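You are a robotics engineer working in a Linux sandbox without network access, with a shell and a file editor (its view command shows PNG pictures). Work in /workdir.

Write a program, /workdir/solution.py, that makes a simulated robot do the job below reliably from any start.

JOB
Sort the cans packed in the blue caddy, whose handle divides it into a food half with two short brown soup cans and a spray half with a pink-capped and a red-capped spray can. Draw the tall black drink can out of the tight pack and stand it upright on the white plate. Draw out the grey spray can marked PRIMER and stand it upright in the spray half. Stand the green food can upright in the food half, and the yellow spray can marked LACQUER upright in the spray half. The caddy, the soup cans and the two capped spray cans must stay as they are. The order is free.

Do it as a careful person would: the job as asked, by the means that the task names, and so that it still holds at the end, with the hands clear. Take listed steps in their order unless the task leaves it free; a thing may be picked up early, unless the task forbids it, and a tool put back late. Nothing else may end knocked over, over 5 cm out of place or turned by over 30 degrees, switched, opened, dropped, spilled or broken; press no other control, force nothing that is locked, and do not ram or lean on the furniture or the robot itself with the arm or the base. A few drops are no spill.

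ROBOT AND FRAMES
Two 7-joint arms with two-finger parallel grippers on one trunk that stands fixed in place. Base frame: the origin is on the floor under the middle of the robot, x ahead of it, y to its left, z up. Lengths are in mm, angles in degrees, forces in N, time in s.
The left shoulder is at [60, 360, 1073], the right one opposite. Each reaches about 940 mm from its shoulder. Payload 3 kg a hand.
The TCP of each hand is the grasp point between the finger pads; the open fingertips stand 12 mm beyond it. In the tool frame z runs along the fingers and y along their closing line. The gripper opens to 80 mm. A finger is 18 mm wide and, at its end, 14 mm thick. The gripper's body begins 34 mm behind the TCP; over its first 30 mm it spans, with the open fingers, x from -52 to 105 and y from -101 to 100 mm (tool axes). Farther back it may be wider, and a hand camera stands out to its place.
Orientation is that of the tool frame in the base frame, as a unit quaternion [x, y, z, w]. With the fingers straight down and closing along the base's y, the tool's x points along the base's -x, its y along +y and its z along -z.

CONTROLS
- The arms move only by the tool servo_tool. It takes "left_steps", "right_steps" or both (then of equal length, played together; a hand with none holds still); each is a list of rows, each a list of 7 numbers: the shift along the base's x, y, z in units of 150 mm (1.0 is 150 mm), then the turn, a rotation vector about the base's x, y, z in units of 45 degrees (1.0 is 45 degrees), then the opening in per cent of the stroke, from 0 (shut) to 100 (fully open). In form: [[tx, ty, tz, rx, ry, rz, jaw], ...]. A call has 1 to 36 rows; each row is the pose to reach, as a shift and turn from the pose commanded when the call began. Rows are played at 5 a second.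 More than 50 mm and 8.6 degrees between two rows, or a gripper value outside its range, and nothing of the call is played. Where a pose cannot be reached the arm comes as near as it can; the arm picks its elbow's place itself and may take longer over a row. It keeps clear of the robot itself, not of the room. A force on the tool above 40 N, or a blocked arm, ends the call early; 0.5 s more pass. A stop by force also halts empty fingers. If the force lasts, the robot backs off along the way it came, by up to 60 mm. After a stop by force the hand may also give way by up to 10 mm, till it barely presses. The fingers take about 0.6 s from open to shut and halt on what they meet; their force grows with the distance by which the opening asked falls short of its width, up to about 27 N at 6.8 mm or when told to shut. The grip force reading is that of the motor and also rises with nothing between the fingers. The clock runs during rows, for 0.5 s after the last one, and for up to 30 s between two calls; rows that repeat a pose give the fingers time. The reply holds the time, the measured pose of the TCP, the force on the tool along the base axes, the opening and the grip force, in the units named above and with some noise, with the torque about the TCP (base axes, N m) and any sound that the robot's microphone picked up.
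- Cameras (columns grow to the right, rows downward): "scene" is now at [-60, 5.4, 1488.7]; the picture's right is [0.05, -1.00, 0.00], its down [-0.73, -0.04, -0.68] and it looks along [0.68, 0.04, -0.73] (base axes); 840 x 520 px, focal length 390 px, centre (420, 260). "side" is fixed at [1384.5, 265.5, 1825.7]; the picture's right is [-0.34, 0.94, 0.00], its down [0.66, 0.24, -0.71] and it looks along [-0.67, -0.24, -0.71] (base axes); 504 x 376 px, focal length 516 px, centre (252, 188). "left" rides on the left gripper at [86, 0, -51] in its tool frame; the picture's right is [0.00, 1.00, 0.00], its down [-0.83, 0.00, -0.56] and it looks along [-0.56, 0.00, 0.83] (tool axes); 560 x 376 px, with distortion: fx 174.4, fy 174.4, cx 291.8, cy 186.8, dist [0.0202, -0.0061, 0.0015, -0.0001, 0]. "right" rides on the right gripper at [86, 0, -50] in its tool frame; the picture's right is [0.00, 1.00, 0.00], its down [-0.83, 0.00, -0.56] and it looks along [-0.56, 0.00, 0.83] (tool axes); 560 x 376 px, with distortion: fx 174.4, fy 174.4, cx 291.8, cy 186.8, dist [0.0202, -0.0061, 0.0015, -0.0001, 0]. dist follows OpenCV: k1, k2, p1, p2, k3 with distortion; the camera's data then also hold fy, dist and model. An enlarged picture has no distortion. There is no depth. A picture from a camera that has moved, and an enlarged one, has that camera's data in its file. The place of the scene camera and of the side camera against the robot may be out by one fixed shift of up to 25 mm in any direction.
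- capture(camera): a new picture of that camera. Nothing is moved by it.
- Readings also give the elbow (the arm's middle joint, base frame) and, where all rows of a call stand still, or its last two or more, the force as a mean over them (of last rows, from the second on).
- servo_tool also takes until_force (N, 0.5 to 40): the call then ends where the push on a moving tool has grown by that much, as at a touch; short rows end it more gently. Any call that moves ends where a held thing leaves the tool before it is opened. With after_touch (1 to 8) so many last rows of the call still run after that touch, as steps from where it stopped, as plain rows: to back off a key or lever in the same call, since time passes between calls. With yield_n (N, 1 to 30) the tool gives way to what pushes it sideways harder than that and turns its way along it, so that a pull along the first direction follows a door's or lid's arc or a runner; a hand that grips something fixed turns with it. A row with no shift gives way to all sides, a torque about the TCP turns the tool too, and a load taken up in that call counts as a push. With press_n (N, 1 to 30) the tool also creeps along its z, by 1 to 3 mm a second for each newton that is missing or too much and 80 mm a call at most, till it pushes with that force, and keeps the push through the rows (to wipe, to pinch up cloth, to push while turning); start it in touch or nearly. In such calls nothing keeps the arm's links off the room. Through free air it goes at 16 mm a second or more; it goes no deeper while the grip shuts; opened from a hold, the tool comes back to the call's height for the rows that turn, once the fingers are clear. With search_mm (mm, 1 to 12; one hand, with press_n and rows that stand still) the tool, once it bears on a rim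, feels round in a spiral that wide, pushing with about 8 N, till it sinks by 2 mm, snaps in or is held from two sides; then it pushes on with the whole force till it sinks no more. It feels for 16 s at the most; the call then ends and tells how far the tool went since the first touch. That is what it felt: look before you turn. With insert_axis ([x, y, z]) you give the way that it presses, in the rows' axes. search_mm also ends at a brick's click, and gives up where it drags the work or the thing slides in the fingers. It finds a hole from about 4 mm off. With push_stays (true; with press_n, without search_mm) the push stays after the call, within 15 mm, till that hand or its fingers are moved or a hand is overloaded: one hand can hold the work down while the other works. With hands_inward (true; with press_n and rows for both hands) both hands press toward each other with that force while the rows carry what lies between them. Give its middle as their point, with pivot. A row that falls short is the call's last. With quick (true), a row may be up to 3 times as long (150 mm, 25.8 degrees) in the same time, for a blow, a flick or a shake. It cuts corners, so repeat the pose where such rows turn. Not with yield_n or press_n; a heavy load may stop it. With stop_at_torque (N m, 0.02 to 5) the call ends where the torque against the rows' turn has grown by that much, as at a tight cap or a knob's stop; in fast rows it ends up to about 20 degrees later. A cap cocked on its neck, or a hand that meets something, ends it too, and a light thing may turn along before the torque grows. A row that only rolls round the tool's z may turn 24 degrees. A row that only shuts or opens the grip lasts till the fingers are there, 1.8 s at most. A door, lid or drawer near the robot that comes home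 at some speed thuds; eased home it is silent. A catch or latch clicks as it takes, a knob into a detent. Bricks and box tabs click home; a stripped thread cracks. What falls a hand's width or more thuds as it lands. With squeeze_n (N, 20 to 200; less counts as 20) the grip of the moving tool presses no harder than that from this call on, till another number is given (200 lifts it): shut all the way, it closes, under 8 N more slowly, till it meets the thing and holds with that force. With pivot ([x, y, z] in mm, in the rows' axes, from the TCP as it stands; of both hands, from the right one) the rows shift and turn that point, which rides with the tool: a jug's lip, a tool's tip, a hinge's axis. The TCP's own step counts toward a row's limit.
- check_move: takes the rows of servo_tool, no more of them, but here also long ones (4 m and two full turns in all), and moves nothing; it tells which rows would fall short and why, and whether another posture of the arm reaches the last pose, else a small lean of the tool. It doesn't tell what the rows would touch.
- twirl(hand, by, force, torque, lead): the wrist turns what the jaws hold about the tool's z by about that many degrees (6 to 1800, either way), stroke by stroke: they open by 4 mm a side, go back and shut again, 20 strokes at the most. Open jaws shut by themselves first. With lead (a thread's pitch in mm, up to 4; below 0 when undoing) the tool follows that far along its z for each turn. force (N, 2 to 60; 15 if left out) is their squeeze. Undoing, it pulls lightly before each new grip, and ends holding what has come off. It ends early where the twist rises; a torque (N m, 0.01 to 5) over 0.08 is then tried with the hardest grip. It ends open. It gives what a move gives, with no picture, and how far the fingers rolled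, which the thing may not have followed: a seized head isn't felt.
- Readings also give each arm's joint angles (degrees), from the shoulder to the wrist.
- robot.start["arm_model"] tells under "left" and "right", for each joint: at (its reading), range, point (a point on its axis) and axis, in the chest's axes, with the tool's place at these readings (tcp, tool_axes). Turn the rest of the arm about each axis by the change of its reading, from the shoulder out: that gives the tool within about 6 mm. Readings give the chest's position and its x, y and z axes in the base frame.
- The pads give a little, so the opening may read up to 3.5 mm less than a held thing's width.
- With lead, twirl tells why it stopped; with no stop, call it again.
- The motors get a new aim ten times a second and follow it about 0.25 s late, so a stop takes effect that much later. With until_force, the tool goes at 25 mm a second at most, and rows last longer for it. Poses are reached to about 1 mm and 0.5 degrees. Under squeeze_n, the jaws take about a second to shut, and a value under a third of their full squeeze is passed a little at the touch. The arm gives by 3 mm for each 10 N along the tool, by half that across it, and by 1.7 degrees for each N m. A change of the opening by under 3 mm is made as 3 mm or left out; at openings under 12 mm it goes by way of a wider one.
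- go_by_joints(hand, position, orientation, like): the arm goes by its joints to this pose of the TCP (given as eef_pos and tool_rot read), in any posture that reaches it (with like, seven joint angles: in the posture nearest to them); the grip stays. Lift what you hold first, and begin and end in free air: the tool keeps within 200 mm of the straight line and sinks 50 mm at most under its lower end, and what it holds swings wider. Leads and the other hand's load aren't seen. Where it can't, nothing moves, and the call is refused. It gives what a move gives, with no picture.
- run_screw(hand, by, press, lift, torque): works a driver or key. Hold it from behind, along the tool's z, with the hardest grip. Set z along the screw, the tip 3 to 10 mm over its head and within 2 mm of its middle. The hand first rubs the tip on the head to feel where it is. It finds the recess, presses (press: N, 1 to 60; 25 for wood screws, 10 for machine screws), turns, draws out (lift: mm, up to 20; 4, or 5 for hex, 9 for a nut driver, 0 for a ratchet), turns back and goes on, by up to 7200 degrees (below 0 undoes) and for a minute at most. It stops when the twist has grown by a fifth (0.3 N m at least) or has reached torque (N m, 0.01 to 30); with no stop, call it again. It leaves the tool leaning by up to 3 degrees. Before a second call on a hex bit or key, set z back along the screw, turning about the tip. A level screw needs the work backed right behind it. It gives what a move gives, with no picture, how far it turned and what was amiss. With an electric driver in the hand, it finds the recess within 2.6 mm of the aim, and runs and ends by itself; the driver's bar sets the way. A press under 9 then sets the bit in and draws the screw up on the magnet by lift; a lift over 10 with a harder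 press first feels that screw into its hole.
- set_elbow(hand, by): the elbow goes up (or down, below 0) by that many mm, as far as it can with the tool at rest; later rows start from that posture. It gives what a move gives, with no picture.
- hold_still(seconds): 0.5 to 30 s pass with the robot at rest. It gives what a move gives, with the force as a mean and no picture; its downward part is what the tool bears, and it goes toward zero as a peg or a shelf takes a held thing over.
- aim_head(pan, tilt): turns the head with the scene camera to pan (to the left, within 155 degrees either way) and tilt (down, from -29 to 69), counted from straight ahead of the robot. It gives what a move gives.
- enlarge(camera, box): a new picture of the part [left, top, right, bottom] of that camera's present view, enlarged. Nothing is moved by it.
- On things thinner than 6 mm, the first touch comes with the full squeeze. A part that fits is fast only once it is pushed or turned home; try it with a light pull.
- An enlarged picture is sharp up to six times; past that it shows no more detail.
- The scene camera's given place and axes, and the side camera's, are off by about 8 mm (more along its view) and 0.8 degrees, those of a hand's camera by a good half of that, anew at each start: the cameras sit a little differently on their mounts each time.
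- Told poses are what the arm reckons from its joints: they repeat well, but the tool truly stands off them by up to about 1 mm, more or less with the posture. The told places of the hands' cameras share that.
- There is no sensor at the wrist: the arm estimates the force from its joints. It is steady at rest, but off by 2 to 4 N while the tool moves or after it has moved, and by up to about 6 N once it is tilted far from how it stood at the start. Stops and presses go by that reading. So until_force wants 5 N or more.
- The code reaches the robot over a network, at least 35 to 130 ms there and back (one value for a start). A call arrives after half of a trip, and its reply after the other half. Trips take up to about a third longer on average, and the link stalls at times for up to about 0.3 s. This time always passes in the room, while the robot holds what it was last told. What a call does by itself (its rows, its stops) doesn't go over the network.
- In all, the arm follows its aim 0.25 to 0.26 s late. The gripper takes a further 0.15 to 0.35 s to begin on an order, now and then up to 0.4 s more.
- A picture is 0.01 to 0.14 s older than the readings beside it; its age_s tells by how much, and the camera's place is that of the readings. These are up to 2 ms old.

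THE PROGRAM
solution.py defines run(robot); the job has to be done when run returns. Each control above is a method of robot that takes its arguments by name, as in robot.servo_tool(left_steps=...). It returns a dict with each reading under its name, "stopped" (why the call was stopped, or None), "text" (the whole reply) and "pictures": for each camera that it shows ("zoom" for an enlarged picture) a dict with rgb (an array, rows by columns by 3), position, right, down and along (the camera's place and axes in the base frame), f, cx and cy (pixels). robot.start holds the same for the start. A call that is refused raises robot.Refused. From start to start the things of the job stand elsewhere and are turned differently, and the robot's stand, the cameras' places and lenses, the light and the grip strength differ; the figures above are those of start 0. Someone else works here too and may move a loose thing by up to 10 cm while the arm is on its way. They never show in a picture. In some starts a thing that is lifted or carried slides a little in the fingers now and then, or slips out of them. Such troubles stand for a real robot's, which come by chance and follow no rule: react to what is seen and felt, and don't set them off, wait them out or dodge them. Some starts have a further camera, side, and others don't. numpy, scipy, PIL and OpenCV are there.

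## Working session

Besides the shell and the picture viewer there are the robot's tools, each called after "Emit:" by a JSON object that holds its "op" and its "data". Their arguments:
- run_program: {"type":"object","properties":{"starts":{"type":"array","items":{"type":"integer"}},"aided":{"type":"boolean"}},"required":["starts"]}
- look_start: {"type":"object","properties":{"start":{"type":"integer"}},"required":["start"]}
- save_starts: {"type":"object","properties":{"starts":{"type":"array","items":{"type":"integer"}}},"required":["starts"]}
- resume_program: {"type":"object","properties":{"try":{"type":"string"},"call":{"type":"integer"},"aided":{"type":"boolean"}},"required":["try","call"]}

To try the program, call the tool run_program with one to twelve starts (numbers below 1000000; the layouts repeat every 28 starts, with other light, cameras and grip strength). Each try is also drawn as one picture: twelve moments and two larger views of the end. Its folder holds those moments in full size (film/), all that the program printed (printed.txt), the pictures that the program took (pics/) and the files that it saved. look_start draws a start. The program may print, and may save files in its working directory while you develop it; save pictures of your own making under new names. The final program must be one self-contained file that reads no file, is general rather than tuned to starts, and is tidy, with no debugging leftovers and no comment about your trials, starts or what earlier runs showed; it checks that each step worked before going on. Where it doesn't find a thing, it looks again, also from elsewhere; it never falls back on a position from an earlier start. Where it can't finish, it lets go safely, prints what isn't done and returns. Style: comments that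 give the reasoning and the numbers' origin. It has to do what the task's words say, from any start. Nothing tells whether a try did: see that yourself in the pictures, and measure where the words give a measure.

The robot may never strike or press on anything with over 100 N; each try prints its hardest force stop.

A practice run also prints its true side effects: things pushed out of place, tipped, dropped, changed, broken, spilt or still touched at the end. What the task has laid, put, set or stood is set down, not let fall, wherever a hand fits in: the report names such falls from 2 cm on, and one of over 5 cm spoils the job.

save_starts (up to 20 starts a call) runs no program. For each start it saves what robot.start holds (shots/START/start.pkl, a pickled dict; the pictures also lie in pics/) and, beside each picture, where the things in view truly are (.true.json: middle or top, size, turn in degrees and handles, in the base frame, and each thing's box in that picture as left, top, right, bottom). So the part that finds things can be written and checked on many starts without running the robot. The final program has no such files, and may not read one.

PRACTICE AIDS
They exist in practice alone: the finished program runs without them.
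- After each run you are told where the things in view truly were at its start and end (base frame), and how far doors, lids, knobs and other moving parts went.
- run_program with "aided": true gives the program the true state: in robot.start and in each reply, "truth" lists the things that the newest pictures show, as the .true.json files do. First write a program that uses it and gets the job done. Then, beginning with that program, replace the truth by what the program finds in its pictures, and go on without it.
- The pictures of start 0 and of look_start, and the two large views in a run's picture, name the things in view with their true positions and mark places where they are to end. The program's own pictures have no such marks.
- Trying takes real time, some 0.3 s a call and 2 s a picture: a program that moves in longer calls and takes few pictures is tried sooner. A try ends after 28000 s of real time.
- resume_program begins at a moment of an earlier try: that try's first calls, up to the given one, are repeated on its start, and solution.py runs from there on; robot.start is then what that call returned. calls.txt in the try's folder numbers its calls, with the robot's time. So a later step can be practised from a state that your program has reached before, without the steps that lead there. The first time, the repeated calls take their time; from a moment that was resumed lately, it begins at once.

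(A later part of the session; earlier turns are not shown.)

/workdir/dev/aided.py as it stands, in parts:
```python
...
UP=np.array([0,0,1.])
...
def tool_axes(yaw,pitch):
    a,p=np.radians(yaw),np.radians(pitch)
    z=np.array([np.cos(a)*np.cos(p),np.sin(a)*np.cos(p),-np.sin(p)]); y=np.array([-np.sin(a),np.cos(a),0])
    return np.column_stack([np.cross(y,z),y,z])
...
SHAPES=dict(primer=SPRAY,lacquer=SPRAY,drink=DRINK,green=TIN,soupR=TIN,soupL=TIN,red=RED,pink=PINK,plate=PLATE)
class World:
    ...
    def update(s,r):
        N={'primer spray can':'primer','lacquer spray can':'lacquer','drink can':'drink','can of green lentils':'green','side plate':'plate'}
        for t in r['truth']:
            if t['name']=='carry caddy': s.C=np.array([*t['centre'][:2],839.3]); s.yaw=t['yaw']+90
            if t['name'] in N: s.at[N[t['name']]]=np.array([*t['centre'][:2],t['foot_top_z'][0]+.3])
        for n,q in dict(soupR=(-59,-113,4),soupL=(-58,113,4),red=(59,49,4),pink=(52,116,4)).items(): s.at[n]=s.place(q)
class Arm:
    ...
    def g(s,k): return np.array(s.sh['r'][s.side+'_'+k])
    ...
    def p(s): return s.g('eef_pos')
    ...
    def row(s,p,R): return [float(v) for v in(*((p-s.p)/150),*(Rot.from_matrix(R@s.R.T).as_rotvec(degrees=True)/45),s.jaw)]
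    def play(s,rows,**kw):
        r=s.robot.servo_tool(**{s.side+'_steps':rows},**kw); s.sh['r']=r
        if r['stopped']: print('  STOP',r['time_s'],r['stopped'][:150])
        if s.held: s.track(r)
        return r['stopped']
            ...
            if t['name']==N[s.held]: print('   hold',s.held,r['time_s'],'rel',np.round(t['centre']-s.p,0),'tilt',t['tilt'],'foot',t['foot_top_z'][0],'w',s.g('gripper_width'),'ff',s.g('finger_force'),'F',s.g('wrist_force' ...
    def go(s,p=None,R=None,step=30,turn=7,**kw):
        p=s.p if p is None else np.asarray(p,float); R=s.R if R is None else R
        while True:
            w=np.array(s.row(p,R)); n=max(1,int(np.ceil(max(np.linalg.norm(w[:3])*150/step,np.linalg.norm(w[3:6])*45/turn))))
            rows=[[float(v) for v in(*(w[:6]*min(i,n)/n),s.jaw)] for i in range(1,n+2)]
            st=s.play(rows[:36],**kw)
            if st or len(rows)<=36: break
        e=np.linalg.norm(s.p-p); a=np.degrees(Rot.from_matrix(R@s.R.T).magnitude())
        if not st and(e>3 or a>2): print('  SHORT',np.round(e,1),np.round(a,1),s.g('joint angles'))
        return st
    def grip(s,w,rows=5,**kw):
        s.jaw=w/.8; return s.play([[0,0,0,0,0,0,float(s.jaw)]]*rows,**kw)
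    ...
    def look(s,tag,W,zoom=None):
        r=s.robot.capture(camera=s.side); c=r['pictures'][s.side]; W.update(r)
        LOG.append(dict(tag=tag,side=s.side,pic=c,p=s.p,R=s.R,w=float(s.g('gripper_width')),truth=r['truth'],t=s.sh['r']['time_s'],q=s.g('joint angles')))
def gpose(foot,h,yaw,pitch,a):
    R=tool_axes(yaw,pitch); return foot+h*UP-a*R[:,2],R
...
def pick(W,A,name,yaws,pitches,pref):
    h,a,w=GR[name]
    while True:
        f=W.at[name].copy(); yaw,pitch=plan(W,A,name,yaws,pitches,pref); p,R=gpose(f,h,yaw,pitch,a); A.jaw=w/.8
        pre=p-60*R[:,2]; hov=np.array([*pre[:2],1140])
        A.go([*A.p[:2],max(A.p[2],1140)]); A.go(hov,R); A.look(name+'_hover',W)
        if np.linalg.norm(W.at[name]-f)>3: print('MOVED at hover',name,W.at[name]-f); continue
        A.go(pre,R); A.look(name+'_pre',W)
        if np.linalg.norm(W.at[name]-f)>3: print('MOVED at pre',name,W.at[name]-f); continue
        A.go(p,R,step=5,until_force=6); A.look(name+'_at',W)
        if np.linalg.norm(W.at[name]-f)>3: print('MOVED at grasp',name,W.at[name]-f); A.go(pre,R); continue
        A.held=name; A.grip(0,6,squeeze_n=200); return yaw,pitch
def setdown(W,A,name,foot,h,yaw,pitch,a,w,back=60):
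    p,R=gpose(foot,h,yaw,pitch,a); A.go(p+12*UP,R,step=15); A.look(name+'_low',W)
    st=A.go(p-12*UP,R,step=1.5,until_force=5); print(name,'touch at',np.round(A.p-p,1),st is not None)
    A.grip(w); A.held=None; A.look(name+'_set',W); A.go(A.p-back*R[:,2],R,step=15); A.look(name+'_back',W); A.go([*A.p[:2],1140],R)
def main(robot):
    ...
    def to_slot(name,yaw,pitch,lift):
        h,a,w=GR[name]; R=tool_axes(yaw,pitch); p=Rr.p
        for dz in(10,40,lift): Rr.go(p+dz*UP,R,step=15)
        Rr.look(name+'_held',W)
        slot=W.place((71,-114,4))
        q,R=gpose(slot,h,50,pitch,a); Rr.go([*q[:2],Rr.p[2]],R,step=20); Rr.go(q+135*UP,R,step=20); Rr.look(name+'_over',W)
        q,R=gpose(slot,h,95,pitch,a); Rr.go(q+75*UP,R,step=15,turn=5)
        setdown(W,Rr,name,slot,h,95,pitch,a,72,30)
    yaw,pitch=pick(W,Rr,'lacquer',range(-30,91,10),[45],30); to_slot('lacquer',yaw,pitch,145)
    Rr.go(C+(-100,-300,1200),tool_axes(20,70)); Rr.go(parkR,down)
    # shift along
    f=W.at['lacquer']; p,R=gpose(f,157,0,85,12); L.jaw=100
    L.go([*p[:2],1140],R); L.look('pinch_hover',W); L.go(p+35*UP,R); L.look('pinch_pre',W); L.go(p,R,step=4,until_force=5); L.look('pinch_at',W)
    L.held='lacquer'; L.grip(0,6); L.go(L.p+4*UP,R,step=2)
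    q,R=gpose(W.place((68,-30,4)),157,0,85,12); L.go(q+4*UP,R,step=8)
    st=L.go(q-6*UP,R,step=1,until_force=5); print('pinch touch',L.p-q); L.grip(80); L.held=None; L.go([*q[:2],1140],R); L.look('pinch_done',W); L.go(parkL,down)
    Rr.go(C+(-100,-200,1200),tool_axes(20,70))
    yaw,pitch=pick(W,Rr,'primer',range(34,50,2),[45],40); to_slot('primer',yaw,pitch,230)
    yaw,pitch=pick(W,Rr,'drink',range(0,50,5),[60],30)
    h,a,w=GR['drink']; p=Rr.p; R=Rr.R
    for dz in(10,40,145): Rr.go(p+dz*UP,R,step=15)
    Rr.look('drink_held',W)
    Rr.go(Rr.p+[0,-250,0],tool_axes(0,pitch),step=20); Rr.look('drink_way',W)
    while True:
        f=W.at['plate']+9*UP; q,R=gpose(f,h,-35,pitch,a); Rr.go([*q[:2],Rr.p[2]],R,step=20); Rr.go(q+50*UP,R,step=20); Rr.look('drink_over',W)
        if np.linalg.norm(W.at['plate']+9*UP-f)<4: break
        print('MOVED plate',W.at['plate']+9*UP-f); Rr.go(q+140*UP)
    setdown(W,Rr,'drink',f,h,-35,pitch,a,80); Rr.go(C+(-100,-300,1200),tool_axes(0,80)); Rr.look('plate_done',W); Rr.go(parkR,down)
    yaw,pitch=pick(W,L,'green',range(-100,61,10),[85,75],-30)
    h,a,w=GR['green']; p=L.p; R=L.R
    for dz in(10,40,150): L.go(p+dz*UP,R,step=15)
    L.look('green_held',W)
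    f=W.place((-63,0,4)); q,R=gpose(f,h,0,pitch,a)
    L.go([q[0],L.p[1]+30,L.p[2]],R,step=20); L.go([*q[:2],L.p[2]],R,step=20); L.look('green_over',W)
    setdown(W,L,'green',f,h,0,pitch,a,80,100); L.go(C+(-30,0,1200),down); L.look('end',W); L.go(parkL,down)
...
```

```bash
cd /workdir; cut -c1-170 runs/006_start0/printed.txt | head -48
```

```text
lacquer plan 30 45 16.7
   hold lacquer 50.9 rel [  3.   2. -65.] tilt 0 foot 839.0 w 63.6 ff 26.9 F [2.8 0.3 1.4]
   hold lacquer 51.9 rel [  4.   2. -65.] tilt 1 foot 848.0 w 63.6 ff 27.0 F [ 1.4  0.9 -3.2]
   hold lacquer 53.3 rel [  4.   2. -65.] tilt 0 foot 879.0 w 63.6 ff 27.0 F [ 2.3  0.7 -2.4]
   hold lacquer 55.5 rel [  3.   2. -65.] tilt 0 foot 984.0 w 63.6 ff 27.7 F [ 1.1  0.4 -3.8]
   hold lacquer 58.1 rel [  2.   3. -66.] tilt 1 foot 983.0 w 63.3 ff 26.0 F [ 1.9  1.  -1.7]
   hold lacquer 59.1 rel [  2.   3. -66.] tilt 0 foot 977.0 w 63.3 ff 26.2 F [ 0.5  1.1 -2. ]
   hold lacquer 62.1 rel [ -1.   4. -66.] tilt 0 foot 916.0 w 63.3 ff 26.0 F [ 0.4  0.1 -2.1]
   hold lacquer 63.9 rel [ -0.   4. -65.] tilt 0 foot 854.0 w 63.3 ff 25.7 F [-0.5  0.5 -3.4]
  STOP 66.7 stopped in row 11 (right hand): the force on the tool changed by as much as was asked; the commanded pose now lies on the row's line, as far along as 
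   hold lacquer 66.7 rel [ -1.   4. -66.] tilt 0 foot 844.0 w 63.3 ff 26.5 F [-0.5  0.6 -0.7]
lacquer touch at [ 0.4 -0.1  1.9] True
   hold lacquer 68.7 rel [ -1.   5. -66.] tilt 0 foot 844.0 w 72.2 ff 0.1 F [-0.9  1.1  1.2]
   hold lacquer 88.6 rel [  1.   1. -79.] tilt 0 foot 844.0 w 62.7 ff 27.4 F [ 0. -2.  2.]
   hold lacquer 89.8 rel [  1.   1. -79.] tilt 0 foot 845.0 w 62.7 ff 27.4 F [ 0.3 -0.4 -5. ]
   hold lacquer 92.8 rel [  1. -24. -92.] tilt 21 foot 837.0 w 39.5 ff 26.2 F [ 2.3 -4.9 18.8]
  SHORT 15.5 3.0 [ -4.   28.9  25.3  88.7 -13.1  58.7  24.1]
  STOP 94.3 stopped in row 5 (left hand): the force on the tool changed by as much as was asked; the commanded pose now lies on the row's line, as far along as th
   hold lacquer 94.3 rel [  2. -20. -97.] tilt 16 foot 839.0 w 33.3 ff 10.3 F [ 0.2 -1.9  8.2]
pinch touch [ 2.44586891 -4.1        23.84566362]
   hold lacquer 97.5 rel [   2.  -37. -102.] tilt 4 foot 843.0 w 80.1 ff 0.1 F [ 0.8 -1.6  4.1]
  SHORT 7.2 1.1 [ -1.2  27.1  24.4  75.2 -13.7  76.1  22.9]
primer plan 40 45 2.8
   hold primer 116.8 rel [  3.   2. -64.] tilt 0 foot 843.0 w 63.6 ff 26.8 F [0.5 0.4 1.2]
   hold primer 117.8 rel [  2.   2. -65.] tilt 0 foot 853.0 w 63.6 ff 27.3 F [ 1.9  0.1 -2.1]
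   hold primer 119.0 rel [  2.   2. -65.] tilt 0 foot 882.0 w 63.6 ff 26.8 F [ 1.9  1.1 -2.9]
   hold primer 122.4 rel [  2.   2. -64.] tilt 0 foot 1074.0 w 63.6 ff 27.0 F [ 2.2  0.5 -2.6]
   hold primer 124.9 rel [  2.   3. -65.] tilt 0 foot 1073.0 w 63.0 ff 26.0 F [ 1.6  0.9 -1.4]
  STOP 126.6 stopped in row 6 (right hand): the force on the tool passed its limit at 44 N (the readings are from after the stop); the commanded pose is now the me
   hold primer 126.6 rel [  6.   7. -57.] tilt 5 foot 1023.0 w 63.3 ff 26.7 F [ 1.8  0.7 -2.5]
  STOP 128.3 stopped in row 5 (right hand): the force on the tool passed its limit at 50 N (the readings are from after the stop); the commanded pose is now the me
   hold primer 128.3 rel [  7.  12. -54.] tilt 9 foot 1019.0 w 63.0 ff 26.3 F [ 2.3 -0.3 -0.4]
  STOP 129.5 stopped in row 4 (right hand): the force on the tool passed its limit at 46 N (the readings are from after the stop); the commanded pose is now the me
   hold primer 129.5 rel [ 12.  25. -48.] tilt 21 foot 1020.0 w 63.0 ff 25.6 F [-1.   2.6 -2.2]
   hold primer 137.4 rel [  7.  25. -48.] tilt 20 foot 963.0 w 63.0 ff 25.6 F [ 0.3  1.3 -2.3]
  STOP 144.9 stopped in row 34 (right hand): the force on the tool changed by as much as was asked; the commanded pose now lies on the row's line, as far along as 
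   hold primer 144.9 rel [  4.  26. -48.] tilt 19 foot 915.0 w 63.0 ff 25.7 F [-0.2  0.8 -2.9]
primer touch at [ 3.  -6.3 65.7] True
   hold primer 146.8 rel [  -2.   -8. -131.] tilt 1 foot 843.0 w 72.0 ff 0.1 F [-1.2  0.7  1.7]
drink plan 25 60 16.3
   hold drink 161.7 rel [  1.   0. -64.] tilt 0 foot 843.0 w 65.2 ff 26.6 F [1.4 1.4 2.2]
   hold drink 162.7 rel [  2.   1. -64.] tilt 0 foot 853.0 w 65.2 ff 26.8 F [ 1.3  0.2 -4. ]
   hold drink 164.1 rel [  2.   0. -64.] tilt 0 foot 883.0 w 65.2 ff 27.5 F [ 0.9  0.2 -4.4]
   hold drink 166.5 rel [  1.   1. -64.] tilt 0 foot 989.0 w 65.2 ff 27.3 F [ 0.6  0.7 -3.3]
   hold drink 170.0 rel [  2.   0. -64.] tilt 0 foot 988.0 w 65.2 ff 26.8 F [ 0.9 -0.5 -4.5]
   hold drink 173.3 rel [  1.  -2. -64.] tilt 0 foot 988.0 w 65.2 ff 27.2 F [ 2.3 -0.3 -4.9]
   hold drink 175.2 rel [  2.  -1. -66.] tilt 1 foot 895.0 w 65.0 ff 26.3 F [ 2.7 -0.5 -5.3]
   hold drink 176.8 rel [  1.  -1. -67.] tilt 0 foot 857.0 w 65.0 ff 26.8 F [ 1.2 -1.2 -3.9]
```

View /workdir/runs/006_start0/film.png

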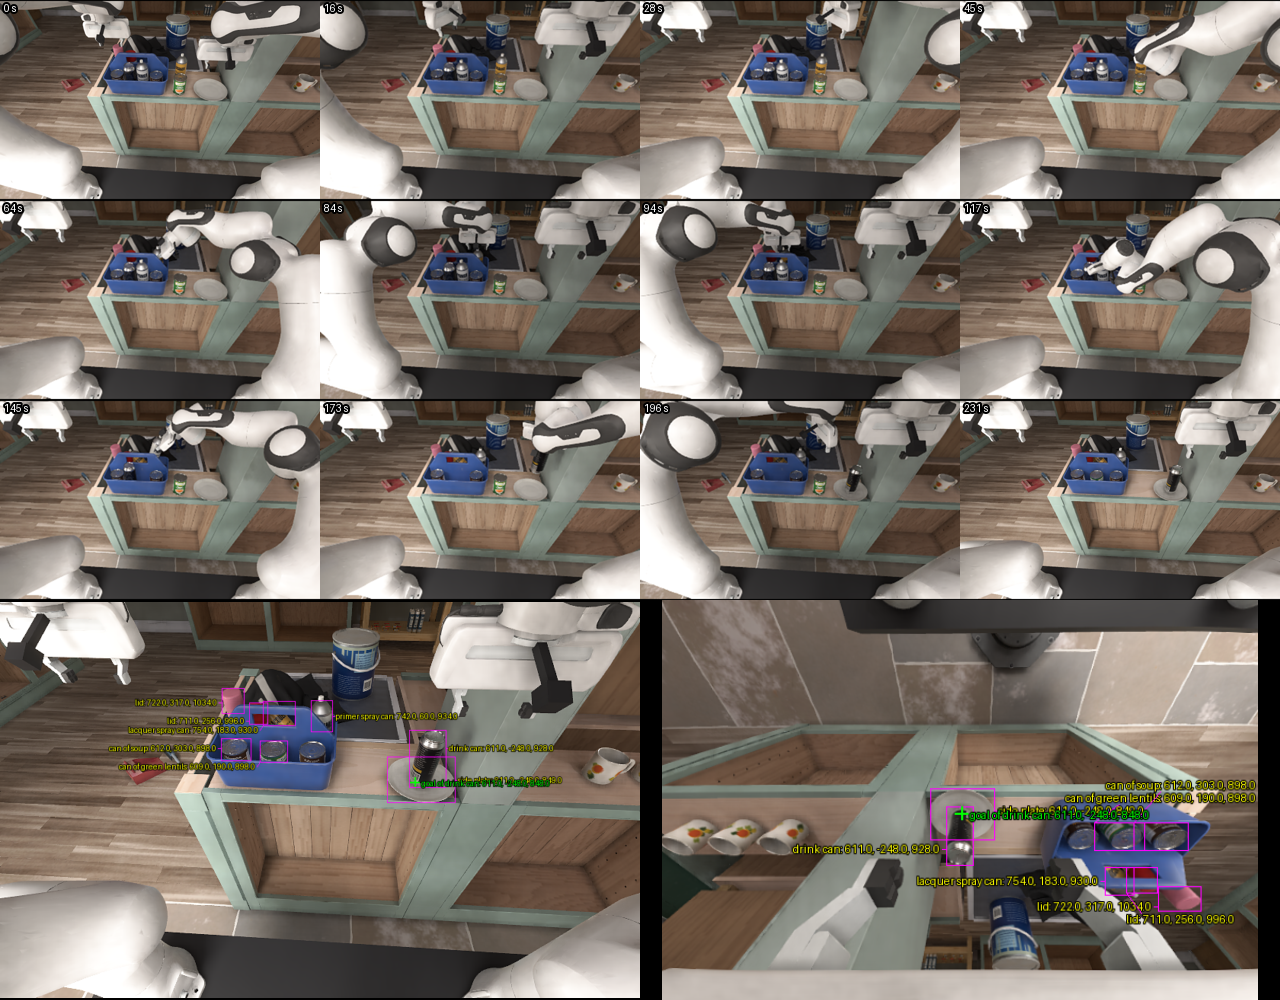

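```bash
cd /workdir; cat > dev/e3.py <<'E'
def main(robot):
    sh={'r':robot.start}; L,A=Arm(robot,'left',sh),Arm(robot,'right',sh); W=World(); W.update(robot.start)
    A.go([*A.p[:2],1140])
    for h in(157,160,163,168):
        f=W.at['lacquer']; p,R=gpose(f,h,20,86,12); print('== h',h,f)
        if h==157: A.go([*p[:2],1140],R); A.go(p+30*UP,R)
        A.go(p,R,step=10); A.go(p,R); print('off',A.p-p); A.held='lacquer'; A.grip(0,5); print('off',A.p-p)
        A.go(p+15*UP,R,step=5); A.go(p+15*UP+[0,-40,0],R,step=10); A.go(p+15*UP,R,step=10); A.play([[0,0,0,0,0,0,0]]*10)
        A.go(p-6*UP,R,step=2,until_force=5); A.grip(80,4); A.held=None; W.update(sh['r'])
E
sed '/^def main/,/^def run/{/^def run/!d}' dev/aided.py > dev/base.py; cat dev/base.py dev/e3.py > solution.py
```

```text
(no output)
```

Emit:
{"op": "run_program", "data": {"starts": [3], "aided": true}}

```text
start 3: the program ran to its end; ended at 66 s after 39 calls; force stops 3, the hardest at 40 N; side effects: none; picture: runs/007_start3/film.png
truly, at the start (base frame, mm): drink can middle [562.0, 226.0, 926.0], turned -90.0 degrees; side plate middle [655.0, -229.0, 849.0], turned -167.0 degrees; primer spray can middle [561.0, 154.0, 934.0], turned -90.0 degrees; caddy top [679.0, 189.0, 844.0], turned -90.0 degrees; can of green lentils middle [570.0, -54.0, 894.0], turned -93.0 degrees; lacquer spray can middle [690.0, -60.0, 930.0], turned -90.0 degrees; primer can button middle [561.0, 154.0, 1037.0], slid to -0.0 (shut 0.0, open 4.0); lacquer can button middle [690.0, -60.0, 1032.0], slid to -0.0 (shut 0.0, open 4.0); lid middle [672.0, 306.0, 1035.0], turned -90.0 degrees; lid middle [678.0, 239.0, 997.0], turned -90.0 degrees; can of soup middle [562.0, 303.0, 898.0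], turned -90.0 degrees; air freshener can middle [677.0, 308.0, 943.0], turned -90.0 degrees; carry caddy middle [620.0, 190.0, 945.0], turned -90.0 degrees; can of soup middle [561.0, 77.0, 898.0], turned -90.0 degrees; penetrating oil can middle [679.0, 239.0, 925.0], turned -90.0 degrees
truly, at the end (base frame, mm): drink can middle [562.0, 226.0, 926.0], turned -90.0 degrees; side plate middle [655.0, -229.0, 849.0], turned -167.0 degrees; primer spray can middle [561.0, 154.0, 934.0], turned -90.0 degrees; caddy top [679.0, 189.0, 844.0], turned -90.0 degrees; can of green lentils middle [570.0, -54.0, 894.0], turned -93.0 degrees; lacquer spray can middle [701.0, -87.0, 930.0], turned -101.0 degrees; lacquer can button middle [701.0, -87.0, 1033.0], slid to -0.0 (shut 0.0, open 4.0); primer can button middle [561.0, 154.0, 1037.0], slid to -0.0 (shut 0.0, open 4.0); lid middle [672.0, 306.0, 1035.0], turned -90.0 degrees; lid middle [678.0, 239.0, 997.0], turned -90.0 degrees; can of soup middle [561.0, 77.0, 898.0], turned -90.0 degrees; can of soup middle [562.0, 303.0, 898.0], turned -90.0 degrees; air freshener can middle [677.0, 308.0, 943.0], turned -90.0 degrees; carry caddy middle [620.0, 190.0, 945.0], turned -90.0 degrees; penetrating oil can middle [679.0, 239.0, 925.0], turned -90.0 degrees; paint tin handle middle [1085.0, -80.0, 985.0], turned to -0.0 degrees (shut 0.0, open 205.0)
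truly, parts that move: primer can button slides from 0 (shut) to 4 (open) mm: -0 at the start, -0 to -0 on the way, -0 at the end; lacquer can button slides from 0 (shut) to 4 (open) mm: -0 at the start, -0 to 0.1 on the way, -0 at the end; paint tin handle turns from 0 (shut) to 205 (open) degrees: -0 at the start, -0 to -0 on the way, -0 at the end
F [1.8 0.  3.1]
   hold lacquer 36.7 rel [   5.    1. -104.] tilt 0 foot 839.0 w 79.8 ff 0.0 F [1.2 0.  2.8]
== h 163 [697.  -63.  839.3]
off [-0.51340428  0.18629743  0.1292314 ]
   hold lacquer 40.8 rel [ -0.  -0. -92.] tilt 0 foot 839.0 w 47.6 ff 27.3 F [-0.2  2.2 17.2]
off [0.28659572 1.38629743 8.1292314 ]
  STOP 42.9 stopped in row 3 (right hand): the held thing left the tool; the commanded pose is now the measured one
   hold lacquer 42.9 rel [   0.    0. -104.] tilt 0 foot 839.0 w 15.0 ff 30.0 F [-1.6  1.3  5.1]
   hold lacquer 44.7 rel [   2.    7. -103.] tilt 4 foot 839.0 w 15.0 ff 30.1 F [-0.9  5.  12.5]
  SHORT 6.3 1.0 [17.3 23.7  5.5 92.4 -1.8 59.5  3.1]
  STOP 46.1 stopped in row 5 (right hand): the force on the tool passed its limit at 40 N (the readings are from after the stop); the commanded pose is now the me
   hold lacquer 46.1 rel [   1.   -3. -104.] tilt 2 foot 839.0 w 15.0 ff 30.3 F [1.6 0.1 4.3]
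   hold lacquer 48.7 rel [   1.   -2. -104.] tilt 2 foot 839.0 w 15.0 ff 30.2 F [ 1.  -0.2  3.2]
  STOP 49.9 stopped in row 3 (right hand): the force on the tool changed by as much as was asked; the commanded pose now lies on the row's line, as far along as t
   hold lacquer 49.9 rel [   1.   -3. -104.] tilt 2 foot 839.0 w 15.0 ff 29.9 F [ 0.8 -0.3  2.9]
   hold lacquer 51.8 rel [   2.   -5. -104.] tilt 0 foot 839.0 w 80.1 ff 0.0 F [1.  0.7 2.6]
== h 168 [700.  -85.  839.3]
off [-0.41340428  0.18629743  0.4292314 ]
   hold lacquer 55.9 rel [   1.    0. -104.] tilt 0 foot 839.0 w 15.0 ff 30.1 F [-2.8 -1.3 24.7]
off [ 0.18659572  0.88629743 14.3292314 ]
   hold lacquer 56.9 rel [   1.    0. -104.] tilt 0 foot 839.0 w 15.0 ff 29.6 F [-2.2  0.4 22.6]
  STOP 58.1 stopped in row 4 (right hand): the force on the tool passed its limit at 40 N (the readings are from after the stop); the commanded pose is now the me
   hold lacquer 58.1 rel [   2.    4. -104.] tilt 2 foot 839.0 w 15.0 ff 29.5 F [ 0.2 -0.3  2.6]
   hold lacquer 59.4 rel [   2.   -1. -104.] tilt 1 foot 839.0 w 15.0 ff 29.8 F [-0.2 -1.8  2.2]
   hold lacquer 61.9 rel [   2.   -1. -104.] tilt 1 foot 839.0 w 15.0 ff 29.9 F [ 0.1 -2.1  2.2]
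  STOP 63.1 stopped in row 3 (right hand): the force on the tool changed by as much as was asked; the commanded pose now lies on the row's line, as far along as t
   hold lacquer 63.1 rel [   2.   -0. -104.] tilt 1 foot 839.0 w 15.0 ff 29.8 F [ 0.5 -1.6  1.7]
   hold lacquer 65.5 rel [   2.   -2. -104.] tilt 0 foot 839.0 w 80.1 ff 0.2 F [ 0.4 -0.9  3.7]
```

```bash
cd /workdir; cut -c1-130 runs/007_start3/printed.txt | grep -v STOP
```

```text
== h 157 [690.  -60.  839.3]
off [-0.31340428 -0.11370257  0.0292314 ]
   hold lacquer 9.3 rel [  1.   1. -78.] tilt 0 foot 839.0 w 63.0 ff 29.9 F [ 0.9 -0.7  0.4]
off [-0.11340428 -0.31370257 -0.0707686 ]
   hold lacquer 10.9 rel [  1.  -0. -78.] tilt 0 foot 854.0 w 63.0 ff 29.7 F [ 1.1 -0.5 -3.2]
   hold lacquer 12.8 rel [  0.   1. -78.] tilt 0 foot 854.0 w 63.0 ff 30.7 F [ 1.1 -1.5 -1.4]
   hold lacquer 14.7 rel [  1.  -0. -78.] tilt 0 foot 854.0 w 63.0 ff 29.9 F [ 0.4 -1.  -1.7]
   hold lacquer 17.3 rel [  1.  -0. -79.] tilt 0 foot 854.0 w 63.0 ff 30.0 F [ 0.3 -1.1 -2. ]
   hold lacquer 20.0 rel [  0.   0. -78.] tilt 0 foot 839.0 w 63.0 ff 30.0 F [ 0.1 -1.1  0.4]
   hold lacquer 21.8 rel [  0.   0. -78.] tilt 0 foot 839.0 w 80.1 ff 0.0 F [ 0.4 -1.1  2.8]
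== h 160 [690.  -60.  839.3]
off [ 0.08659572 -0.11370257 -0.1707686 ]
   hold lacquer 25.7 rel [  2.   1. -92.] tilt 0 foot 839.0 w 48.6 ff 25.3 F [-3.   0.  15.8]
off [ 0.08659572  1.28629743 10.4292314 ]
   hold lacquer 27.2 rel [  2.   1. -96.] tilt 0 foot 839.0 w 43.0 ff 27.4 F [-1.   3.5 16.3]
   hold lacquer 29.0 rel [   5.   16. -101.] tilt 12 foot 838.0 w 27.6 ff 29.7 F [-2.2  5.9 28.8]
  SHORT 8.7 2.3 [17.1 22.5  5.8 94.5 -0.3 58.1  2.6]
   hold lacquer 30.7 rel [   4.    1. -104.] tilt 0 foot 839.0 w 15.0 ff 30.6 F [ 2.1 -0.3  5.6]
   hold lacquer 33.2 rel [   4.    1. -104.] tilt 0 foot 839.0 w 15.0 ff 30.4 F [ 2.1 -0.2  5.3]
   hold lacquer 34.6 rel [   4.    1. -104.] tilt 0 foot 839.0 w 15.0 ff 30.1 F [1.8 0.  3.1]
   hold lacquer 36.7 rel [   5.    1. -104.] tilt 0 foot 839.0 w 79.8 ff 0.0 F [1.2 0.  2.8]
== h 163 [697.  -63.  839.3]
off [-0.51340428  0.18629743  0.1292314 ]
   hold lacquer 40.8 rel [ -0.  -0. -92.] tilt 0 foot 839.0 w 47.6 ff 27.3 F [-0.2  2.2 17.2]
off [0.28659572 1.38629743 8.1292314 ]
   hold lacquer 42.9 rel [   0.    0. -104.] tilt 0 foot 839.0 w 15.0 ff 30.0 F [-1.6  1.3  5.1]
   hold lacquer 44.7 rel [   2.    7. -103.] tilt 4 foot 839.0 w 15.0 ff 30.1 F [-0.9  5.  12.5]
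  SHORT 6.3 1.0 [17.3 23.7  5.5 92.4 -1.8 59.5  3.1]
   hold lacquer 46.1 rel [   1.   -3. -104.] tilt 2 foot 839.0 w 15.0 ff 30.3 F [1.6 0.1 4.3]
   hold lacquer 48.7 rel [   1.   -2. -104.] tilt 2 foot 839.0 w 15.0 ff 30.2 F [ 1.  -0.2  3.2]
   hold lacquer 49.9 rel [   1.   -3. -104.] tilt 2 foot 839.0 w 15.0 ff 29.9 F [ 0.8 -0.3  2.9]
   hold lacquer 51.8 rel [   2.   -5. -104.] tilt 0 foot 839.0 w 80.1 ff 0.0 F [1.  0.7 2.6]
== h 168 [700.  -85.  839.3]
off [-0.41340428  0.18629743  0.4292314 ]
   hold lacquer 55.9 rel [   1.    0. -104.] tilt 0 foot 839.0 w 15.0 ff 30.1 F [-2.8 -1.3 24.7]
off [ 0.18659572  0.88629743 14.3292314 ]
   hold lacquer 56.9 rel [   1.    0. -104.] tilt 0 foot 839.0 w 15.0 ff 29.6 F [-2.2  0.4 22.6]
   hold lacquer 58.1 rel [   2.    4. -104.] tilt 2 foot 839.0 w 15.0 ff 29.5 F [ 0.2 -0.3  2.6]
   hold lacquer 59.4 rel [   2.   -1. -104.] tilt 1 foot 839.0 w 15.0 ff 29.8 F [-0.2 -1.8  2.2]
   hold lacquer 61.9 rel [   2.   -1. -104.] tilt 1 foot 839.0 w 15.0 ff 29.9 F [ 0.1 -2.1  2.2]
   hold lacquer 63.1 rel [   2.   -0. -104.] tilt 1 foot 839.0 w 15.0 ff 29.8 F [ 0.5 -1.6  1.7]
   hold lacquer 65.5 rel [   2.   -2. -104.] tilt 0 foot 839.0 w 80.1 ff 0.2 F [ 0.4 -0.9  3.7]
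```

```bash
cd /workdir; python3 - <<'E'
s=open('dev/aided.py').read()
s=s.replace('''    def grip(s,w''','''    def path(s,*legs,**kw):
        P=[]; p0,R0=s.p,s.R
        for p,R,step in legs:
            R=R0 if R is None else R; p=np.asarray(p,float); rv=Rot.from_matrix(R@R0.T).as_rotvec()
            n=max(1,int(np.ceil(max(np.linalg.norm(p-p0)/step,np.degrees(np.linalg.norm(rv))/7.5))))
            P+=[(p0+(p-p0)*i/n,Rot.from_rotvec(rv*i/n).as_matrix()@R0) for i in range(1,n+1)]; p0,R0=p,R
        for i in range(0,len(P),22):
            st=s.play([s.row(*q) for q in P[i:i+22]],**kw)
            if st: return st
        e=np.linalg.norm(s.p-p); a=np.degrees(Rot.from_matrix(R@s.R.T).magnitude())
        if e>3 or a>2: print('  SHORT',np.round(e,1),np.round(a,1),s.g('joint angles'))
    def grip(s,w''')
s=s.replace('''        A.go([*A.p[:2],max(A.p[2],1140)]); A.go(hov,R); A.look''','''        A.path(([*A.p[:2],max(A.p[2],1140)],None,40),(hov,R,45)); A.look''')
s=s.replace("A.go(p,R,step=5,until_force=6); A.look(name+'_at',W)","A.go(p,R,step=12); A.look(name+'_at',W)")
s=s.replace("A.held=name; A.grip(0,6,squeeze_n=200); return","A.held=name; A.grip(2*SHAPES[name][0,0]-9,4); return")
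s=s.replace("A.go(p+12*UP,R,step=15); A.look(name+'_low',W)","A.path((p+8*UP,R,20)); A.look(name+'_low',W)")
s=s.replace("step=1.5,until_force=5); print","step=2,until_force=5); print")
s=s.replace("A.grip(w); A.held=None; A.look(name+'_set',W); A.go(A.p-back*R[:,2],R,step=15); A.look(name+'_back',W); A.go([*A.p[:2],1140],R)","A.grip(w,3); A.held=None; A.path((A.p-back*R[:,2],R,15),([*(A.p-back*R[:,2])[:2],1140],R,40)); A.look(name+'_back',W)")
s=s.replace("for dz in(10,40,lift): Rr.go(p+dz*UP,R,step=15)","Rr.path((p+20*UP,R,7)); Rr.path((p+lift*UP,R,25))")
s=s.replace("for dz in(10,40,145): Rr.go(p+dz*UP,R,step=15)","Rr.path((p+20*UP,R,7)); Rr.path((p+145*UP,R,25))")
s=s.replace("for dz in(10,40,150): L.go(p+dz*UP,R,step=15)","L.path((p+20*UP,R,7)); L.path((p+150*UP,R,25))")
s=s.replace("Rr.go([*q[:2],Rr.p[2]],R,step=20); Rr.go(q+135*UP,R,step=20); Rr.look(name+'_over',W)","Rr.path(([*q[:2],Rr.p[2]],R,25),(q+135*UP,R,25)); Rr.look(name+'_over',W)")
s=s.replace("Rr.go(q+75*UP,R,step=15,turn=5)","Rr.path((q+75*UP,R,15))")
s=s.replace("Rr.go(C+(-100,-300,1200),tool_axes(20,70)); Rr.go(parkR,down)","Rr.path((C+(-100,-300,1200),tool_axes(20,70),45),(parkR,down,45))")
s=s.replace("L.held='lacquer'; L.grip(0,6); L.go(L.p+4*UP,R,step=2)","L.held='lacquer'; L.grip(56,4); L.path((L.p+14*UP,R,5))")
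s=s.replace("L.go(q+4*UP,R,step=8)","L.path((q+14*UP,R,10))").replace("st=L.go(q-6*UP,R,step=1,until_force=5)","st=L.go(q-6*UP,R,step=2,until_force=5)")
s=s.replace("gpose(f,157,0,85,12)","gpose(f,156.5,0,85,12)").replace("(68,-30,4)),157","(68,-30,4)),156.5")
s=s.replace("step=30,turn=7,**kw):\n        p=s.p","step=45,turn=8,**kw):\n        p=s.p")
s=s.replace("f=W.at['plate']+9*UP","f=W.at['plate']+6*UP").replace("+9*UP-f","+6*UP-f")
s=s.replace("Rr.go(C+(-100,-200,1200),tool_axes(20,70))\n","pass\n")
open('dev/aided.py','w').write(s)
E
cp dev/aided.py solution.py
```

```text
(no output)
```

Emit:
{"op": "run_program", "data": {"starts": [5,19,13], "aided": true}}

```text
start 5: the program ran to its end; ended at 172 s after 139 calls; force stops 1, the hardest at 56 N; side effects: none; picture: runs/008_start5/film.png
truly, at the start (base frame, mm): drink can middle [662.0, 226.0, 926.0], turned -90.0 degrees; side plate middle [720.0, -220.0, 849.0], turned -90.0 degrees; primer spray can middle [661.0, 154.0, 934.0], turned -90.0 degrees; caddy top [779.0, 190.0, 844.0], turned -90.0 degrees; can of green lentils middle [621.0, -46.0, 895.0], turned 4.0 degrees; lacquer spray can middle [815.0, -62.0, 930.0], turned 168.0 degrees; primer can button middle [661.0, 154.0, 1037.0], slid to -0.0 (shut 0.0, open 4.0); can of soup middle [662.0, 303.0, 898.0], turned -90.0 degrees; lid middle [771.0, 306.0, 1035.0], turned -90.0 degrees; lid middle [778.0, 240.0, 997.0], turned -90.0 degrees; lacquer can button middle [815.0, -62.0, 1033.0], slid to -0.0 (shut 0.0, open 4.0); carry caddy middle [720.0, 190.0, 945.0], turned -90.0 degrees; air freshener can middle [777.0, 309.0, 943.0], turned -90.0 degrees; can of soup middle [661.0, 77.0, 898.0], turned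 -90.0 degrees; penetrating oil can middle [779.0, 240.0, 925.0], turned -90.0 degrees
truly, at the end (base frame, mm): drink can middle [721.0, -220.0, 928.0], turned -152.0 degrees; side plate middle [720.0, -220.0, 849.0], turned -90.0 degrees; primer spray can middle [800.0, 91.0, 940.0], turned -34.0 degrees; caddy top [776.0, 206.0, 844.0], turned -90.0 degrees; can of green lentils middle [653.0, 205.0, 898.0], turned 73.0 degrees; lacquer spray can middle [757.0, 183.0, 935.0], turned -125.0 degrees; lid middle [758.0, 333.0, 1034.0], turned -91.0 degrees; can of soup middle [649.0, 327.0, 898.0], turned -86.0 degrees
truly, parts that move: primer can button slides from 0 (shut) to 4 (open) mm: -0 at the start, -0 to -0 on the way, -0 at the end; lacquer can button slides from 0 (shut) to 4 (open) mm: -0 at the start, -0 to -0 on the way, -0 at the end; paint tin handle turns from 0 (shut) to 205 (open) degrees: -0 at the start, -0 to -0 on the way, -0 at the end
05.3 rel [ -0.   2. -64.] tilt 0 foot 843.0 w 72.4 ff 0.0 F [-1.8 -0.8  1.3]
  SHORT 49.4 0.3 [  5.4  68.7  56.1  30.7  -9.1  73.9 -69.7]
drink plan 25 60 16.3
  SHORT 230.6 71.4 [  8.6  70.5  55.5  24.   -9.4  77.3 -69.8]
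  STOP 111.3 stopped in row 9 (right hand): the force on the tool passed its limit at 56 N (the readings are from after the stop); the commanded pose is now the me
MOVED at pre drink [ 1. 27. -2.]
drink plan 20 60 17.8
MOVED at hover drink [-21.  -2.   2.]
drink plan 30 60 24.4
   hold drink 120.8 rel [  2.   1. -64.] tilt 0 foot 843.0 w 65.5 ff 36.8 F [-1.9  0.5  1.8]
   hold drink 122.0 rel [  1.   1. -64.] tilt 0 foot 863.0 w 65.5 ff 36.9 F [-2.   0.1 -4.5]
   hold drink 123.7 rel [  2.   1. -64.] tilt 1 foot 988.0 w 65.5 ff 36.8 F [-0.7  0.7 -5.3]
   hold drink 127.1 rel [  3.  -1. -64.] tilt 1 foot 988.0 w 65.5 ff 36.5 F [-0.3  0.5 -4.8]
   hold drink 130.3 rel [  2.  -2. -67.] tilt 1 foot 985.0 w 65.2 ff 34.8 F [ 1.3  1.  -4.5]
   hold drink 132.1 rel [  2.  -0. -67.] tilt 0 foot 892.0 w 65.2 ff 34.5 F [ 0.3  1.2 -4.8]
   hold drink 133.3 rel [  1.  -1. -67.] tilt 0 foot 850.0 w 65.2 ff 34.7 F [ 0.1  1.3 -3.3]
  STOP 135.0 stopped in row 5 (right hand): the force on the tool changed by as much as was asked; the commanded pose now lies on the row's line, as far along as t
   hold drink 135.0 rel [  1.  -1. -67.] tilt 0 foot 845.0 w 65.2 ff 34.3 F [ 0.7  0.5 -1.2]
drink touch at [0.2 0.2 3.4] True
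   hold drink 136.5 rel [  2.  -1. -67.] tilt 0 foot 845.0 w 79.9 ff 0.0 F [0.5 0.2 1.1]
green plan -70 85 16.4
   hold green 151.6 rel [ -1.  -0. -39.] tilt 1 foot 839.0 w 75.1 ff 38.9 F [ 0.4  1.1 -1.3]
   hold green 152.7 rel [ -0.   0. -39.] tilt 1 foot 859.0 w 75.1 ff 39.2 F [-0.8 -0.7 -6.7]
   hold green 154.4 rel [ -0.   0. -39.] tilt 1 foot 989.0 w 75.1 ff 38.6 F [-0.2  1.1 -6.5]
   hold green 157.1 rel [ -0.  -1. -39.] tilt 1 foot 989.0 w 75.1 ff 38.9 F [-1.2  0.2 -4.9]
   hold green 160.2 rel [  0.  -0. -39.] tilt 1 foot 989.0 w 75.1 ff 38.7 F [-0.5 -0.7 -4.7]
   hold green 162.2 rel [ -0.  -1. -40.] tilt 1 foot 851.0 w 75.1 ff 38.5 F [-0.4  0.3 -4. ]
  STOP 164.2 stopped in row 7 (left hand): the force on the tool changed by as much as was asked; the commanded pose now lies on the row's line, as far along as th
   hold green 164.2 rel [ -0.  -1. -40.] tilt 1 foot 843.0 w 75.1 ff 38.9 F [-1.4 -0.4 -2.9]
green touch at [ 0.4 -0.2  0.6] True
   hold green 165.5 rel [ -1.  -1. -41.] tilt 0 foot 843.0 w 79.9 ff 0.2 F [-1.2 -0.4 -0.2]

start 19: the program did not end by itself; ended at 11757 s after 14583 calls; force stops 0; side effects: none; picture: runs/008_start19/film.png
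truly, at the start (base frame, mm): drink can middle [612.0, 176.0, 926.0], turned -90.0 degrees; side plate middle [729.0, -293.0, 849.0], turned -93.0 degrees; primer spray can middle [611.0, 104.0, 934.0], turned -90.0 degrees; can of green lentils middle [636.0, -96.0, 894.0], turned -6.0 degrees; lacquer spray can middle [566.0, -215.0, 931.0], turned -140.0 degrees; lacquer can button middle [569.0, -215.0, 1033.0], slid to -0.0 (shut 0.0, open 4.0); lid middle [721.0, 256.0, 1035.0], turned -90.0 degrees; primer can button middle [611.0, 104.0, 1037.0], slid to -0.0 (shut 0.0, open 4.0); lid middle [728.0, 190.0, 997.0], turned -90.0 degrees; air freshener can middle [727.0, 259.0, 943.0], turned -90.0 degrees; can of soup middle [612.0, 253.0, 898.0], turned -90.0 degrees; penetrating oil can middle [729.0, 190.0, 925.0], turned -90.0 degrees; carry caddy middle [670.0, 140.0, 945.0], turned -90.0 degrees; can of soup middle [611.0, 27.0, 898.0], turned -90.0 degrees; hard hat middle [1005.0, 200.0, 911.0], turned -60.0 degrees
truly, at the end (base frame, mm): drink can middle [612.0, 176.0, 926.0], turned -90.0 degrees; side plate middle [729.0, -293.0, 849.0], turned -93.0 degrees; primer spray can middle [611.0, 104.0, 934.0], turned -90.0 degrees; caddy top [729.0, 140.0, 844.0], turned -90.0 degrees; can of green lentils middle [636.0, -96.0, 894.0], turned -6.0 degrees; lacquer spray can middle [565.0, -216.0, 931.0], turned -141.0 degrees; primer can button middle [611.0, 104.0, 1037.0], slid to -0.0 (shut 0.0, open 4.0); lid middle [728.0, 190.0, 997.0], turned -90.0 degrees; carry caddy middle [670.0, 140.0, 945.0], turned -90.0 degrees; can of soup middle [611.0, 27.0, 898.0], turned -90.0 degrees; penetrating oil can middle [729.0, 190.0, 925.0],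 turned -90.0 degrees; lacquer can button middle [567.0, -216.0, 1033.0], slid to -0.0 (shut 0.0, open 4.0); lid middle [721.0, 256.0, 1035.0], turned -90.0 degrees; air freshener can middle [727.0, 259.0, 943.0], turned -90.0 degrees; can of soup middle [612.0, 253.0, 898.0], turned -90.0 degrees; hard hat middle [1005.0, 200.0, 911.0], turned -60.0 degrees
truly, parts that move: lacquer can button slides from 0 (shut) to 4 (open) mm: -0 at the start, -0 to -0 on the way, -0 at the end; primer can button slides from 0 (shut) to 4 (open) mm: -0 at the start, -0 to -0 on the way, -0 at the end
lacquer plan 30 45 27.6
   hold lacquer 43.5 rel [  3.   1. -64.] tilt 1 foot 839.0 w 63.1 ff 19.2 F [-0.2  1.3  2.2]
   hold lacquer 44.7 rel [  2.   1. -85.] tilt 1 foot 839.0 w 60.5 ff 12.2 F [1.1 0.9 4.4]
  STOP 45.8 stopped in row 2 (right hand): the held thing left the tool; the commanded pose is now the measured one
   hold lacquer 45.8 rel [   3.   -0. -127.] tilt 1 foot 839.0 w 54.9 ff 0.1 F [-0.2  2.6  1.4]
   hold lacquer 49.7 rel [-174. -239. -202.] tilt 1 foot 839.0 w 54.9 ff 0.1 F [-0.8  1.8  1. ]
   hold lacquer 51.9 rel [-176. -239. -143.] tilt 1 foot 839.0 w 54.9 ff 0.0 F [-1.2  0.3  1.9]
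  STOP 53.0 stopped in row 3 (right hand): the arm was blocked; the commanded pose is now the measured one
   hold lacquer 53.0 rel [-175. -240. -130.] tilt 1 foot 839.0 w 54.9 ff 0.0 F [-1.3  0.   2.2]
  STOP 56.5 stopped in row 15 (right hand): the arm was blocked (forearm on something outside); the commanded pose is now the measured one
   hold lacquer 56.5 rel [-172. -244. -108.] tilt 1 foot 839.0 w 54.9 ff 0.0 F [-1.   0.4  1.7]
lacquer touch at [-4.3  5.3 40.4] True
   hold lacquer 58.5 rel [-171. -245. -108.] tilt 1 foot 839.0 w 71.8 ff 0.0 F [-0.7  0.7  1.7]
  STOP 59.5 stopped in row 2 (right hand): the arm was blocked; the commanded pose is now the measured one
  STOP 60.4 stopped in row 2 (right hand): the arm was blocked; the commanded pose is now the measured one
  SHORT 166.0 1.5 [  8.5  11.8  38.3  92.6 -10.3  75.9  48.4]
  SHORT 206.2 1.3 [  8.4  11.8  38.3  92.6 -10.3  75.9  48.3]

start 13: the program ran to its end; ended at 167 s after 131 calls; force stops 0; side effects: primer can was dropped, not set down; picture: runs/008_start13/film.png
truly, at the start (base frame, mm): drink can middle [562.0, 276.0, 926.0], turned -90.0 degrees; side plate middle [640.0, -184.0, 849.0], turned -82.0 degrees; primer spray can middle [561.0, 204.0, 934.0], turned -90.0 degrees; can of green lentils middle [537.0, -10.0, 895.0], turned 16.0 degrees; lacquer spray can middle [727.0, 5.0, 930.0], turned 172.0 degrees; lacquer can button middle [727.0, 5.0, 1033.0], slid to -0.0 (shut 0.0, open 4.0); primer can button middle [561.0, 204.0, 1037.0], slid to -0.0 (shut 0.0, open 4.0); lid middle [672.0, 356.0, 1035.0], turned -90.0 degrees; can of soup middle [562.0, 353.0, 898.0], turned -90.0 degrees; lid middle [678.0, 289.0, 997.0], turned -90.0 degrees;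 can of soup middle [561.0, 127.0, 898.0], turned -90.0 degrees; carry caddy middle [620.0, 240.0, 945.0], turned -90.0 degrees; air freshener can middle [678.0, 358.0, 943.0], turned -90.0 degrees; penetrating oil can middle [679.0, 289.0, 925.0], turned -90.0 degrees
truly, at the end (base frame, mm): drink can middle [640.0, -183.0, 928.0], turned -150.0 degrees; side plate middle [640.0, -184.0, 849.0], turned -82.0 degrees; primer spray can middle [682.0, 142.0, 934.0], turned -60.0 degrees; can of green lentils middle [557.0, 239.0, 898.0], turned 86.0 degrees; lacquer spray can middle [689.0, 209.0, 934.0], turned -122.0 degrees; lid middle [672.0, 358.0, 1034.0], turned -90.0 degrees; can of soup middle [562.0, 353.0, 898.0], turned -90.0 degrees; lid middle [679.0, 289.0, 996.0], turned -90.0 degrees; lacquer can button middle [689.0, 209.0, 1037.0], slid to -0.0 (shut 0.0, open 4.0); air freshener can middle [678.0, 359.0, 943.0], turned -90.0 degrees
truly, parts that move: lacquer can button slides from 0 (shut) to 4 (open) mm: -0 at the start, -0 to -0 on the way, -0 at the end; primer can button slides from 0 (shut) to 4 (open) mm: -0 at the start, -0 to -0 on the way, -0 at the end; paint tin handle turns from 0 (shut) to 205 (open) degrees: -0 at the start, -0 to -0 on the way, -0 at the end
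row 12 (right hand): the arm was blocked (forearm on something outside); the commanded pose is now the measured one
   hold primer 102.7 rel [  1.   2. -65.] tilt 1 foot 931.0 w 63.4 ff 37.3 F [ 0.3  0.1 -3.7]
primer touch at [-10.3   9.5  88.3] True
   hold primer 104.2 rel [   0.   10. -153.] tilt 0 foot 843.0 w 72.5 ff 0.0 F [ 0.2 -0.7 -0.7]
  STOP 105.2 stopped in row 3 (right hand): the arm was blocked (forearm on something outside); the commanded pose is now the measured one
drink plan 25 60 16.3
   hold drink 114.5 rel [  2.   1. -64.] tilt 0 foot 843.0 w 65.3 ff 30.9 F [0.3 2.7 1.6]
   hold drink 115.7 rel [  2.   1. -63.] tilt 0 foot 863.0 w 65.3 ff 30.9 F [-0.2  1.6 -5.6]
   hold drink 117.5 rel [  1.   1. -64.] tilt 0 foot 988.0 w 65.3 ff 31.3 F [ 0.4  0.5 -4.9]
   hold drink 120.9 rel [  2.   1. -63.] tilt 1 foot 987.0 w 65.3 ff 31.3 F [ 0.2  2.  -2.6]
   hold drink 124.1 rel [  2.  -0. -63.] tilt 1 foot 988.0 w 65.3 ff 30.2 F [ 0.6  1.  -5.2]
   hold drink 126.0 rel [  1.  -1. -63.] tilt 0 foot 894.0 w 65.3 ff 30.8 F [-0.1  0.4 -4.6]
   hold drink 127.2 rel [  1.  -1. -64.] tilt 1 foot 854.0 w 65.3 ff 31.3 F [-0.1  1.5 -3.2]
  STOP 129.3 stopped in row 7 (right hand): the force on the tool changed by as much as was asked; the commanded pose now lies on the row's line, as far along as t
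   hold drink 129.3 rel [  1.  -1. -64.] tilt 0 foot 845.0 w 65.3 ff 31.1 F [ 0.9  1.  -1.5]
drink touch at [-0.5  0.1 -0.2] True
   hold drink 130.8 rel [  2.  -0. -64.] tilt 0 foot 845.0 w 80.0 ff 0.1 F [0.9 0.8 1.6]
green plan -70 85 16.4
   hold green 147.0 rel [ -1.   1. -39.] tilt 1 foot 839.0 w 75.0 ff 33.6 F [1.3 0.3 0.3]
   hold green 148.2 rel [ -1.   1. -40.] tilt 1 foot 859.0 w 75.0 ff 34.0 F [ 1.  -0.1 -5.9]
   hold green 149.9 rel [ -1.   1. -40.] tilt 1 foot 989.0 w 75.0 ff 33.2 F [-0.5 -0.4 -4.9]
   hold green 152.6 rel [ -0.  -1. -40.] tilt 1 foot 988.0 w 75.0 ff 33.5 F [-0.6 -0.5 -7. ]
   hold green 155.7 rel [ -0.  -1. -40.] tilt 1 foot 989.0 w 75.0 ff 33.4 F [ 0.   0.2 -4.1]
   hold green 157.8 rel [ -1.  -1. -40.] tilt 1 foot 850.0 w 75.0 ff 33.9 F [ 0.   0.  -5.2]
  STOP 159.6 stopped in row 6 (left hand): the force on the tool changed by as much as was asked; the commanded pose now lies on the row's line, as far along as th
   hold green 159.6 rel [ -1.  -1. -40.] tilt 1 foot 843.0 w 75.0 ff 33.3 F [ 0.4 -1.4 -4.2]
green touch at [0.5 0.1 0.5] True
   hold green 161.0 rel [ -1.  -1. -41.] tilt 0 foot 843.0 w 80.0 ff 0.0 F [ 0.2 -0.9 -0.3]
```

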